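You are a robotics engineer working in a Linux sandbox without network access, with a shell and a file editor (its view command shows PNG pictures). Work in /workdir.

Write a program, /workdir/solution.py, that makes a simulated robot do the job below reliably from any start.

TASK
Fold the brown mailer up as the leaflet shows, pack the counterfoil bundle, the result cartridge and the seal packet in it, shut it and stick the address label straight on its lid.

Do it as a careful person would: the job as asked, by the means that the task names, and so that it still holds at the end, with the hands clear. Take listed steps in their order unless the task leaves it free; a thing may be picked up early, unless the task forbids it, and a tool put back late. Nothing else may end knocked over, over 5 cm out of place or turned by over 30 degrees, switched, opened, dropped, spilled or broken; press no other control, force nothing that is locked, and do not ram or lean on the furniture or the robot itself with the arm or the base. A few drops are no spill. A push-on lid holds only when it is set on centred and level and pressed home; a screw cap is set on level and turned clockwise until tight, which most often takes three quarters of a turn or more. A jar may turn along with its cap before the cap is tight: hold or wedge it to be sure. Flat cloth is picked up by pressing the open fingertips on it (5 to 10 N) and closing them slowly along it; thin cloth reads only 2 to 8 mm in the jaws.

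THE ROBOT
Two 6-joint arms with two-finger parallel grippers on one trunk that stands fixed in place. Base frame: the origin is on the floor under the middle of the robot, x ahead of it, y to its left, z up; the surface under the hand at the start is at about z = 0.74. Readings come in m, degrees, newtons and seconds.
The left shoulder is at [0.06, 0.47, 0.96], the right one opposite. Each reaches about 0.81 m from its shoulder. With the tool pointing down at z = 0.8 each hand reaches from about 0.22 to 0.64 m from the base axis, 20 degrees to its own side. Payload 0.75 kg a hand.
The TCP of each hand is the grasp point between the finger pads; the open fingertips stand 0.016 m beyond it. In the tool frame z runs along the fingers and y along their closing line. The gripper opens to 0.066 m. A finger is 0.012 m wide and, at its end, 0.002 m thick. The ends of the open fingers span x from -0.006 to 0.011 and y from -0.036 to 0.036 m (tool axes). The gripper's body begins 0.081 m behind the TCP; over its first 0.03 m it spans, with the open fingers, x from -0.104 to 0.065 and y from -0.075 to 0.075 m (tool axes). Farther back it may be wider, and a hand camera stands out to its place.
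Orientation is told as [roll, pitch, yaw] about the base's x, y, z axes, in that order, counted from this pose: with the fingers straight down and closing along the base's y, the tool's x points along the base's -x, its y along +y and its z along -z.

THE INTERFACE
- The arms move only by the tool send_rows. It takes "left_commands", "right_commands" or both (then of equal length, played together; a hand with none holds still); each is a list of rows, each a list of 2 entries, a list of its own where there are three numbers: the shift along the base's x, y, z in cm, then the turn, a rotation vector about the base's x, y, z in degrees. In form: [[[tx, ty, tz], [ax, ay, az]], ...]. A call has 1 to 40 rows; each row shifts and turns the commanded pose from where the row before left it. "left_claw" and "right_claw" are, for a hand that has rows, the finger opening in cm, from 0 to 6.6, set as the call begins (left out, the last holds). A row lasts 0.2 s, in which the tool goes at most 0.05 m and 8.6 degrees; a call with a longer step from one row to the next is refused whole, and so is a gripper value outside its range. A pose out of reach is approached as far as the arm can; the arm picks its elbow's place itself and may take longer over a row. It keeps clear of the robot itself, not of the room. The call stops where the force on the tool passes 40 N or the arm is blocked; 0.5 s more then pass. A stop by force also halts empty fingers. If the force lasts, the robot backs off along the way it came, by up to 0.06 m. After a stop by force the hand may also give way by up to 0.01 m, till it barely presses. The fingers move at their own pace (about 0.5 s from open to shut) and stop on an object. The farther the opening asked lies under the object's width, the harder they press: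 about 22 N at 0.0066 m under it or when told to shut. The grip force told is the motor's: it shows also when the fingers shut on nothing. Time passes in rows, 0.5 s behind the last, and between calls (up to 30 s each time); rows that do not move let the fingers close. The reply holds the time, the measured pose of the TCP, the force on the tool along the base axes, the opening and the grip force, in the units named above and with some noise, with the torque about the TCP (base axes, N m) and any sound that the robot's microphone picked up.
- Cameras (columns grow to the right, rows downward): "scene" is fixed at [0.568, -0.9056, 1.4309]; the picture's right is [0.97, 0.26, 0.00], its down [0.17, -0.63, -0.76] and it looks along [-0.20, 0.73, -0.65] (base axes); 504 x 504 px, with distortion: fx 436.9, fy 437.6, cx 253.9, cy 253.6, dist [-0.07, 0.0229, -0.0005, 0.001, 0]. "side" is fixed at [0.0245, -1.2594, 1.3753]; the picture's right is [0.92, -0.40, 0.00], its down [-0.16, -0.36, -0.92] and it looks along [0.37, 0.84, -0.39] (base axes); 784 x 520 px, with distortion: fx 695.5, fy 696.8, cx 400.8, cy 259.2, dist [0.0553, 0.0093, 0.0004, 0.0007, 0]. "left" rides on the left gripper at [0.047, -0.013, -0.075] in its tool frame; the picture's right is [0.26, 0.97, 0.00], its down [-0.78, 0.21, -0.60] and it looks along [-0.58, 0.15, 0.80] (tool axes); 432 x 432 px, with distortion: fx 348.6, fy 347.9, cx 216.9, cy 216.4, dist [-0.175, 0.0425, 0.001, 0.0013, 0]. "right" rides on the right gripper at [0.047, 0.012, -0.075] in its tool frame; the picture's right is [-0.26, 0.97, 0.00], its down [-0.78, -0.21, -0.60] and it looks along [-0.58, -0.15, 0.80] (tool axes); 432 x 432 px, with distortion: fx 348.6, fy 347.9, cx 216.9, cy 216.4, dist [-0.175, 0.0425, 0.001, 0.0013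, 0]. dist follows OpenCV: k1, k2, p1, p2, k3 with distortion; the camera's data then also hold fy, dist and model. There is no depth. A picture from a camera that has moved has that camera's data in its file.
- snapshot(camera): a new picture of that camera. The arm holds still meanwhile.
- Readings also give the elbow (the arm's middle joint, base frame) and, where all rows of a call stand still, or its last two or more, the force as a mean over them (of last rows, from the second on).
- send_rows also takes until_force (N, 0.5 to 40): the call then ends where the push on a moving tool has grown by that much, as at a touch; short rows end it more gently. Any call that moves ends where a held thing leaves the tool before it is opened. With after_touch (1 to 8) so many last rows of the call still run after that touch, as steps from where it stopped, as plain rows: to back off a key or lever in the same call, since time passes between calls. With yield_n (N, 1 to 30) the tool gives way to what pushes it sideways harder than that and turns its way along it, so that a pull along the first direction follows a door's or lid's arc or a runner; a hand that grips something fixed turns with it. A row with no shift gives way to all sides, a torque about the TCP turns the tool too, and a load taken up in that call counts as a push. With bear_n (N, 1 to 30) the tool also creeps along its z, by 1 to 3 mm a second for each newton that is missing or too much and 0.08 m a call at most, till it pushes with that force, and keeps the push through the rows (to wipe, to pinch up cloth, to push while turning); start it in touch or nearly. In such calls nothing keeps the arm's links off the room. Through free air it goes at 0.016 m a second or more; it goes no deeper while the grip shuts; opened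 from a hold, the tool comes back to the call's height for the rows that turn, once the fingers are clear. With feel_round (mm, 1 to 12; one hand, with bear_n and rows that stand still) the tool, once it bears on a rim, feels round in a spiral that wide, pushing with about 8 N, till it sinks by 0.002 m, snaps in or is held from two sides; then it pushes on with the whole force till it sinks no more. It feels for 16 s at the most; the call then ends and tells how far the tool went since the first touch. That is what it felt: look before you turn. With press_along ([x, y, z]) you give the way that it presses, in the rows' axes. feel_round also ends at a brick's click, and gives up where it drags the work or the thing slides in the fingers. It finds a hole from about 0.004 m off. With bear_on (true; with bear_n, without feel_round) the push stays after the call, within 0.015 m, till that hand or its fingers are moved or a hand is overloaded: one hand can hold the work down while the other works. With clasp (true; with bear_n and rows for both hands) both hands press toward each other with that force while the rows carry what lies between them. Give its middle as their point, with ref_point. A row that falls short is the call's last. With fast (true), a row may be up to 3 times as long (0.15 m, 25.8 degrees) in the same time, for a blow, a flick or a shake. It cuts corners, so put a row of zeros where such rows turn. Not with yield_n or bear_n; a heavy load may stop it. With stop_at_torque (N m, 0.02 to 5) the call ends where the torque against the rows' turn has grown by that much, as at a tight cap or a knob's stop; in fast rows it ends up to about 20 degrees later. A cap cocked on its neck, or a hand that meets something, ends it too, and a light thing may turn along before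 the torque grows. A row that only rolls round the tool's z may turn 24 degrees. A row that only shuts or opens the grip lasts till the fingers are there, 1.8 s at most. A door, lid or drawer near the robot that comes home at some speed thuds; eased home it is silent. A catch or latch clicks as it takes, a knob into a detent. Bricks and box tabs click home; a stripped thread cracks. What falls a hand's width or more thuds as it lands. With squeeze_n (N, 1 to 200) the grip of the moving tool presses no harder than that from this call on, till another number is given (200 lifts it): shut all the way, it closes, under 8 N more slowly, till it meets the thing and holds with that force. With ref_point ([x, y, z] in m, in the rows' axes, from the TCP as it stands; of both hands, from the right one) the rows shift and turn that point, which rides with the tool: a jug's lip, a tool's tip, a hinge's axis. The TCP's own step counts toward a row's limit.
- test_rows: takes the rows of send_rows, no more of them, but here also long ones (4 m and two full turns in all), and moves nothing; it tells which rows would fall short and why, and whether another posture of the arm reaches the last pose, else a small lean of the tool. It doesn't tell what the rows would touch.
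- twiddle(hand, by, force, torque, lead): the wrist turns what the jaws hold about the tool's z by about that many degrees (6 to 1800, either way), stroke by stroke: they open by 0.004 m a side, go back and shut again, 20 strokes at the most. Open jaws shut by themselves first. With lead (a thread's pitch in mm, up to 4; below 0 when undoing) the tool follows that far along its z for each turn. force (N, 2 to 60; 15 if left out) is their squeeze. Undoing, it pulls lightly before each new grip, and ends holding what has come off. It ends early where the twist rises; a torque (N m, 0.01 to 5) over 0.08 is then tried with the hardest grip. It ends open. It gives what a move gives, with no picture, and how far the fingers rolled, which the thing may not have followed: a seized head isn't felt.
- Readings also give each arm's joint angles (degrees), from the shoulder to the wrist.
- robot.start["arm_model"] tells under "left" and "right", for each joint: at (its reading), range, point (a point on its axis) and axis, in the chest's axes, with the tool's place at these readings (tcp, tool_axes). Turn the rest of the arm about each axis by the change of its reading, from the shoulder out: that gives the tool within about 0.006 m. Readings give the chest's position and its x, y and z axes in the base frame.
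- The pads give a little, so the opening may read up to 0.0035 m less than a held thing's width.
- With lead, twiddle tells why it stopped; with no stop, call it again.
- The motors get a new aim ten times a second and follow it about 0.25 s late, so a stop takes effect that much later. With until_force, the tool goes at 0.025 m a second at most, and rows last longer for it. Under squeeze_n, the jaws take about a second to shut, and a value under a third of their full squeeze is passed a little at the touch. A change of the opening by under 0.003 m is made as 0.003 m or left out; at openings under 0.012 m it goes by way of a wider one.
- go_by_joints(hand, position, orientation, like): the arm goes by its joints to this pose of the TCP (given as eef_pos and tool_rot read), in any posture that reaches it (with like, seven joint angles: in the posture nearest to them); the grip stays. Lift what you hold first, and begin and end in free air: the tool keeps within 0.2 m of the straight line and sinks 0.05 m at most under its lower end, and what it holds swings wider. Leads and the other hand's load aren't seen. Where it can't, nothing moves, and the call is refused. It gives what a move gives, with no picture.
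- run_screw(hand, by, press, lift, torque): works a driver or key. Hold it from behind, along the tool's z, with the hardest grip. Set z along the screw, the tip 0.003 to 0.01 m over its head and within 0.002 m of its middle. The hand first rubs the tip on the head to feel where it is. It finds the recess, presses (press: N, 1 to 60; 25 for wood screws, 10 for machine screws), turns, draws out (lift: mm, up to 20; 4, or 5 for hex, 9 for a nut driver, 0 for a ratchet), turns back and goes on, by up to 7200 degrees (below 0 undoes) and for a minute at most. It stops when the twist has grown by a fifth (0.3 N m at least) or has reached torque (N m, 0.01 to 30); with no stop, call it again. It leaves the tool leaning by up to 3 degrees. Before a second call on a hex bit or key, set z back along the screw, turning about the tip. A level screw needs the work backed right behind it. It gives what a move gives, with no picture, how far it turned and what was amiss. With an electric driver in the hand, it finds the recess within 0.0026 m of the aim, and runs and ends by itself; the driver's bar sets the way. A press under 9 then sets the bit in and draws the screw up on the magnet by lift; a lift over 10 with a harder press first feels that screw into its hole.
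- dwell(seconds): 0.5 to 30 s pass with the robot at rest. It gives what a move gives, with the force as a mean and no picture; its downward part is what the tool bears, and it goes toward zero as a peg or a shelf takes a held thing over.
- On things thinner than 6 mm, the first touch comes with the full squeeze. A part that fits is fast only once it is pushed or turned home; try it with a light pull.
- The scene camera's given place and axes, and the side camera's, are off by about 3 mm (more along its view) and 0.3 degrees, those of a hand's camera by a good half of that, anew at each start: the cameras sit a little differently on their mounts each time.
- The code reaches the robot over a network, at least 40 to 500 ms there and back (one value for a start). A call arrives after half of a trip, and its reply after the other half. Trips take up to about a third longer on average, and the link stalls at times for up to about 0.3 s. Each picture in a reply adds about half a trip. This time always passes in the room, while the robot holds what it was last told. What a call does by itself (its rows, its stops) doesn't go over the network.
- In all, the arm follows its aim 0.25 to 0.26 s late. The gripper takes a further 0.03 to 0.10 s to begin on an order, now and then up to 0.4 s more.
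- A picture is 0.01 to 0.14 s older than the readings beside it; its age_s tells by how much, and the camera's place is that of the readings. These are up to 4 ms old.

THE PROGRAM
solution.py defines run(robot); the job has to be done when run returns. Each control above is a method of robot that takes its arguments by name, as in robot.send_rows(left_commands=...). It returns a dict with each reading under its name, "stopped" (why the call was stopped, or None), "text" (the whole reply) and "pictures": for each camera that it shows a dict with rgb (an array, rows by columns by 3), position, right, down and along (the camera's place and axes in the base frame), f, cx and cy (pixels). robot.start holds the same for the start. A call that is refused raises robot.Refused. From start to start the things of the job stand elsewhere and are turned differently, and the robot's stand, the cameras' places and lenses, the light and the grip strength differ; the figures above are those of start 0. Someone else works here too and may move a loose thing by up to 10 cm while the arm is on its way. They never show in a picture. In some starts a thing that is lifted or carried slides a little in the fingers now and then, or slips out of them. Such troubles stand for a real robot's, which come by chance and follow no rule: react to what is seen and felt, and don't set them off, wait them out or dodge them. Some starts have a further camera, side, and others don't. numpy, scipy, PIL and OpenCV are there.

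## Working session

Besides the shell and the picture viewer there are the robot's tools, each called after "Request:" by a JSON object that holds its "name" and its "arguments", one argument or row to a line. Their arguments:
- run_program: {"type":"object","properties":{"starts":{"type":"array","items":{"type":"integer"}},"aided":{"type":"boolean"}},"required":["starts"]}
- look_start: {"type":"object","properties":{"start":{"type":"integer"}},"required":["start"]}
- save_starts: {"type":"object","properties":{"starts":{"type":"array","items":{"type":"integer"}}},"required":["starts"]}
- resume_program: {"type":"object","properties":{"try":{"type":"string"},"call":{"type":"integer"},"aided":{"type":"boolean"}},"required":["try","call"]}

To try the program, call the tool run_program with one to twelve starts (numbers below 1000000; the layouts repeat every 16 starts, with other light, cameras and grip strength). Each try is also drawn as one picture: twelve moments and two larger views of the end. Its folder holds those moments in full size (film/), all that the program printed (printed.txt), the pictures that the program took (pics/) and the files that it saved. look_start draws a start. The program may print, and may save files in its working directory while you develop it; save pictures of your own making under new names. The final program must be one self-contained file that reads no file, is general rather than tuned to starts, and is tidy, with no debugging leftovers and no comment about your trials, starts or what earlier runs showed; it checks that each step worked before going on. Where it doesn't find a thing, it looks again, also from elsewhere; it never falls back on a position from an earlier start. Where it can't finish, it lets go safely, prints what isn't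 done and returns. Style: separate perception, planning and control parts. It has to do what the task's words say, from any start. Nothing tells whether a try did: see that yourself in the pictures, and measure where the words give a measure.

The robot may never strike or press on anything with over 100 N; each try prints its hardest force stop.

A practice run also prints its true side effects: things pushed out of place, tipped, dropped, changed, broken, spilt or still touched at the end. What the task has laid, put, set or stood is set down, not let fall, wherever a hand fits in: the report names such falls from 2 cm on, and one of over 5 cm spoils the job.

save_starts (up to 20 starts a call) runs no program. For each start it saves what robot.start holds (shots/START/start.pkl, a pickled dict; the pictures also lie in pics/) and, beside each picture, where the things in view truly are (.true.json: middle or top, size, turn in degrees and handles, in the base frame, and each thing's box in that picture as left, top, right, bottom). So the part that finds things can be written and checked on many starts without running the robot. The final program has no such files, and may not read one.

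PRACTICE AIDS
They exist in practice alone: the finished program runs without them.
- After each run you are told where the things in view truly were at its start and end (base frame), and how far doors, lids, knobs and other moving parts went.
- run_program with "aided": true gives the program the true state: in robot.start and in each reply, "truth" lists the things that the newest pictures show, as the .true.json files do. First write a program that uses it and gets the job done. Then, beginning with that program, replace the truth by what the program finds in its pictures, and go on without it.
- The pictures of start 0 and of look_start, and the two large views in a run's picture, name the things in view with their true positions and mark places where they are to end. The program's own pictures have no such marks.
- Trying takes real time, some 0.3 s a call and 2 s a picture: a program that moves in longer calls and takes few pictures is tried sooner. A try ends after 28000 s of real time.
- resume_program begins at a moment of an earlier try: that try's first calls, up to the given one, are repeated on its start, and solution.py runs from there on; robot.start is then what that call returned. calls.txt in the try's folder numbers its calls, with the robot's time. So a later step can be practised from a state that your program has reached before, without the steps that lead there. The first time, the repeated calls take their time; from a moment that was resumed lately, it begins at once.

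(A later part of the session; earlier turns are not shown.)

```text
truly, at the start (base frame, m): brown mailer middle [0.339, -0.114, 0.741], turned -98.0 degrees; counterfoil bundle middle [0.519, 0.205, 0.748], turned 155.0 degrees; brown mailer inside top [0.343, -0.115, 0.743], turned -98.0 degrees; result cartridge middle [0.379, 0.19, 0.748], turned -8.0 degrees; seal packet middle [0.498, 0.073, 0.748], turned 111.0 degrees; address label middle [0.29, -0.432, 0.815], turned -108.0 degrees; brown mailer left inner wall middle [0.366, 0.076, 0.741], turned to -0.0 degrees (shut 90.0, open 0.0); brown mailer left wall top middle [0.361, 0.041, 0.741], turned to -0.0 degrees (shut 90.0, open 0.0); brown mailer left outer wall middle [0.356, 0.006, 0.741], turned to -0.0 degrees (shut 90.0, open 0.0); brown mailer left front ear middle [0.273, 0.004, 0.741], turned to -0.0 degrees (shut 90.0, open 0.0); brown mailer left back ear middle [0.436, -0.02, 0.741], turned to 0.0 degrees (shut 90.0, open 0.0); brown mailer right outer wall middle [0.321, -0.234, 0.741], turned to -0.0 degrees (shut 90.0, open 0.0); brown mailer right back ear middle [0.405, -0.232, 0.741], turned to 0.0 degrees (shut 90.0, open 0.0); brown mailer right wall top middle [0.316, -0.269, 0.741], turned to -0.0 degrees (shut 90.0, open 0.0); brown mailer front wall middle [0.256, -0.102, 0.741], turned to 0.0 degrees (shut 90.0, open 0.0); brown mailer left lid wing middle [0.518, -0.038, 0.741], turned to 0.0 degrees (shut 90.0, open 0.0)
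truly, at the end (base frame, m): brown mailer middle [0.385, -0.002, 0.741], turned -51.0 degrees; counterfoil bundle middle [0.388, 0.002, 0.768], turned 40.0 degrees; brown mailer inside top [0.388, 0.001, 0.743], turned -51.0 degrees; result cartridge middle [0.367, 0.025, 0.751], turned -142.0 degrees; seal packet middle [0.403, -0.02, 0.751], turned -141.0 degrees; address label middle [0.399, -0.018, 0.806], turned -50.0 degrees; brown mailer left wall top middle [0.332, 0.065, 0.806], turned to 94.2 degrees (shut 90.0, open 0.0); brown mailer left back ear middle [0.354, 0.082, 0.772], turned to 89.5 degrees (shut 90.0, open 0.0); brown mailer left outer wall middle [0.33, 0.067, 0.774], turned to 89.6 degrees (shut 90.0, open 0.0); brown mailer left inner wall middle [0.334, 0.062, 0.774], turned to 85.2 degrees (shut 90.0, open 0.0); brown mailer left lid wing middle [0.341, 0.056, 0.781], turned to 100.8 degrees (shut 90.0, open 0.0); brown mailer right wall top middle [0.438, -0.068, 0.806], turned to 93.1 degrees (shut 90.0, open 0.0); brown mailer right front ear middle [0.416, -0.086, 0.773], turned to 89.4 degrees (shut 90.0, open 0.0); brown mailer left front ear middle [0.309, 0.046, 0.773], turned to 89.5 degrees (shut 90.0, open 0.0); label feeder middle [0.333, -0.446, 0.777], turned -108.0 degrees; brown mailer right outer wall middle [0.44, -0.071, 0.774], turned to 89.6 degrees (shut 90.0, open 0.0)
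truly, parts that move: brown mailer left inner wall turns from 90 (shut) to 0 (open) degrees: -0 at the start, -0 to 111.5 on the way, 85.2 at the end; brown mailer left wall top turns from 90 (shut) to 0 (open) degrees: -0 at the start, -0.2 to 99.6 on the way, 94.2 at the end; brown mailer left outer wall turns from 90 (shut) to 0 (open) degrees: -0 at the start, -0 to 90.4 on the way, 89.6 at the end; brown mailer left front ear turns from 90 (shut) to 0 (open) degrees: -0 at the start, -45.2 to 172 on the way, 89.5 at the end; brown mailer left back ear turns from 90 (shut) to 0 (open) degrees: 0 at the start, 0 to 172 on the way, 89.5 at the end; brown mailer right outer wall turns from 90 (shut) to 0 (open) degrees: -0 at the start, -0 to 90.4 on the way, 89.6 at the end; brown mailer right back ear turns from 90 (shut) to 0 (open) degrees: 0 at the start, 0 to 172 on the way, 89.5 at the end; brown mailer right wall top turns from 90 (shut) to 0 (open) degrees: -0 at the start, -0.2 to 99.5 on the way, 93.1 at the end
The mailer is folded, packed, shut and labelled.

start 162: the program ran to its end; ended at 1162 s after 565 calls; force stops 0; side effects: none; picture: runs/102_start162/film.png
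truly, at the start (base frame, m): brown mailer middle [0.293, -0.132, 0.741], turned -93.0 degrees; counterfoil bundle middle [0.423, 0.084, 0.748], turned -125.0 degrees; brown mailer inside top [0.297, -0.132, 0.743], turned -93.0 degrees; result cartridge middle [0.385, 0.256, 0.748], turned -17.0 degrees; seal packet middle [0.53, 0.144, 0.748], turned -9.0 degrees; address label middle [0.42, -0.406, 0.815], turned -76.0 degrees; brown mailer right back ear middle [0.369, -0.243, 0.741], turned to 0.0 degrees (shut 90.0, open 0.0); brown mailer back wall middle [0.377, -0.136, 0.741], turned to -0.0 degrees (shut 90.0, open 0.0); brown mailer right lid wing middle [0.453, -0.241, 0.741], turned to 0.0 degrees (shut 90.0, open 0.0); brown mailer right outer wall middle [0.286, -0.252, 0.741], turned to -0.0 degrees (shut 90.0, open 0.0); brown mailer lid middle [0.459, -0.14, 0.741], turned to -0.0 degrees (shut 90.0, open 0.0); brown mailer right wall top middle [0.284, -0.288, 0.741], turned to -0.0 degrees (shut 90.0, open 0.0); brown mailer left inner wall middle [0.302, 0.06, 0.741], turned to -0.0 degrees (shut 90.0, open 0.0); brown mailer right inner wall middle [0.283, -0.323, 0.741], turned to -0.0 degrees (shut 90.0, open 0.0); brown mailer left wall top middle [0.301, 0.025, 0.741], turned to -0.0 degrees (shut 90.0, open 0.0); label feeder middle [0.464, -0.395, 0.777], turned -76.0 degrees
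truly, at the end (base frame, m): brown mailer middle [0.381, 0.005, 0.741], turned -91.0 degrees; counterfoil bundle middle [0.385, 0.006, 0.768], turned 0.0 degrees; brown mailer inside top [0.385, 0.005, 0.743], turned -91.0 degrees; result cartridge middle [0.384, 0.031, 0.751], turned 178.0 degrees; seal packet middle [0.385, -0.02, 0.751], turned 1.0 degrees; address label middle [0.384, -0.014, 0.806], turned -90.0 degrees; brown mailer left wall top middle [0.382, 0.09, 0.806], turned to 94.0 degrees (shut 90.0, open 0.0); label feeder middle [0.464, -0.395, 0.777], turned -76.0 degrees; brown mailer left outer wall middle [0.382, 0.094, 0.774], turned to 89.6 degrees (shut 90.0, open 0.0); brown mailer right wall top middle [0.38, -0.08, 0.806], turned to 92.5 degrees (shut 90.0, open 0.0); brown mailer left front ear middle [0.353, 0.091, 0.773], turned to 89.4 degrees (shut 90.0, open 0.0); brown mailer left inner wall middle [0.382, 0.087, 0.774], turned to 85.4 degrees (shut 90.0, open 0.0); brown mailer left back ear middle [0.41, 0.09, 0.772], turned to 89.5 degrees (shut 90.0, open 0.0); brown mailer left lid wing middle [0.383, 0.078, 0.781], turned to 99.9 degrees (shut 90.0, open 0.0); brown mailer right outer wall middle [0.38, -0.083, 0.774], turned to 89.6 degrees (shut 90.0, open 0.0); brown mailer right front ear middle [0.351, -0.08, 0.773], turned to 89.4 degrees (shut 90.0, open 0.0)
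truly, parts that move: brown mailer right back ear turns from 90 (shut) to 0 (open) degrees: 0 at the start, 0 to 172 on the way, 89.5 at the end; brown mailer back wall turns from 90 (shut) to 0 (open) degrees: -0 at the start, -0 to 91.2 on the way, 91.2 at the end; brown mailer right lid wing turns from 90 (shut) to 0 (open) degrees: 0 at the start, 0 to 172 on the way, 103.2 at the end; brown mailer right outer wall turns from 90 (shut) to 0 (open) degrees: -0 at the start, -0 to 90.4 on the way, 89.6 at the end; brown mailer lid turns from 90 (shut) to 0 (open) degrees: -0 at the start, -0.9 to 91.5 on the way, 91.5 at the end; brown mailer right wall top turns from 90 (shut) to 0 (open) degrees: -0 at the start, -0.3 to 99.6 on the way, 92.5 at the end; brown mailer left inner wall turns from 90 (shut) to 0 (open) degrees: -0 at the start, -0 to 110.5 on the way, 85.4 at the end; brown mailer right inner wall turns from 90 (shut) to 0 (open) degrees: -0 at the start, -0 to 110.5 on the way, 86.9 at the end
The mailer is folded, packed, shut and labelled.
```

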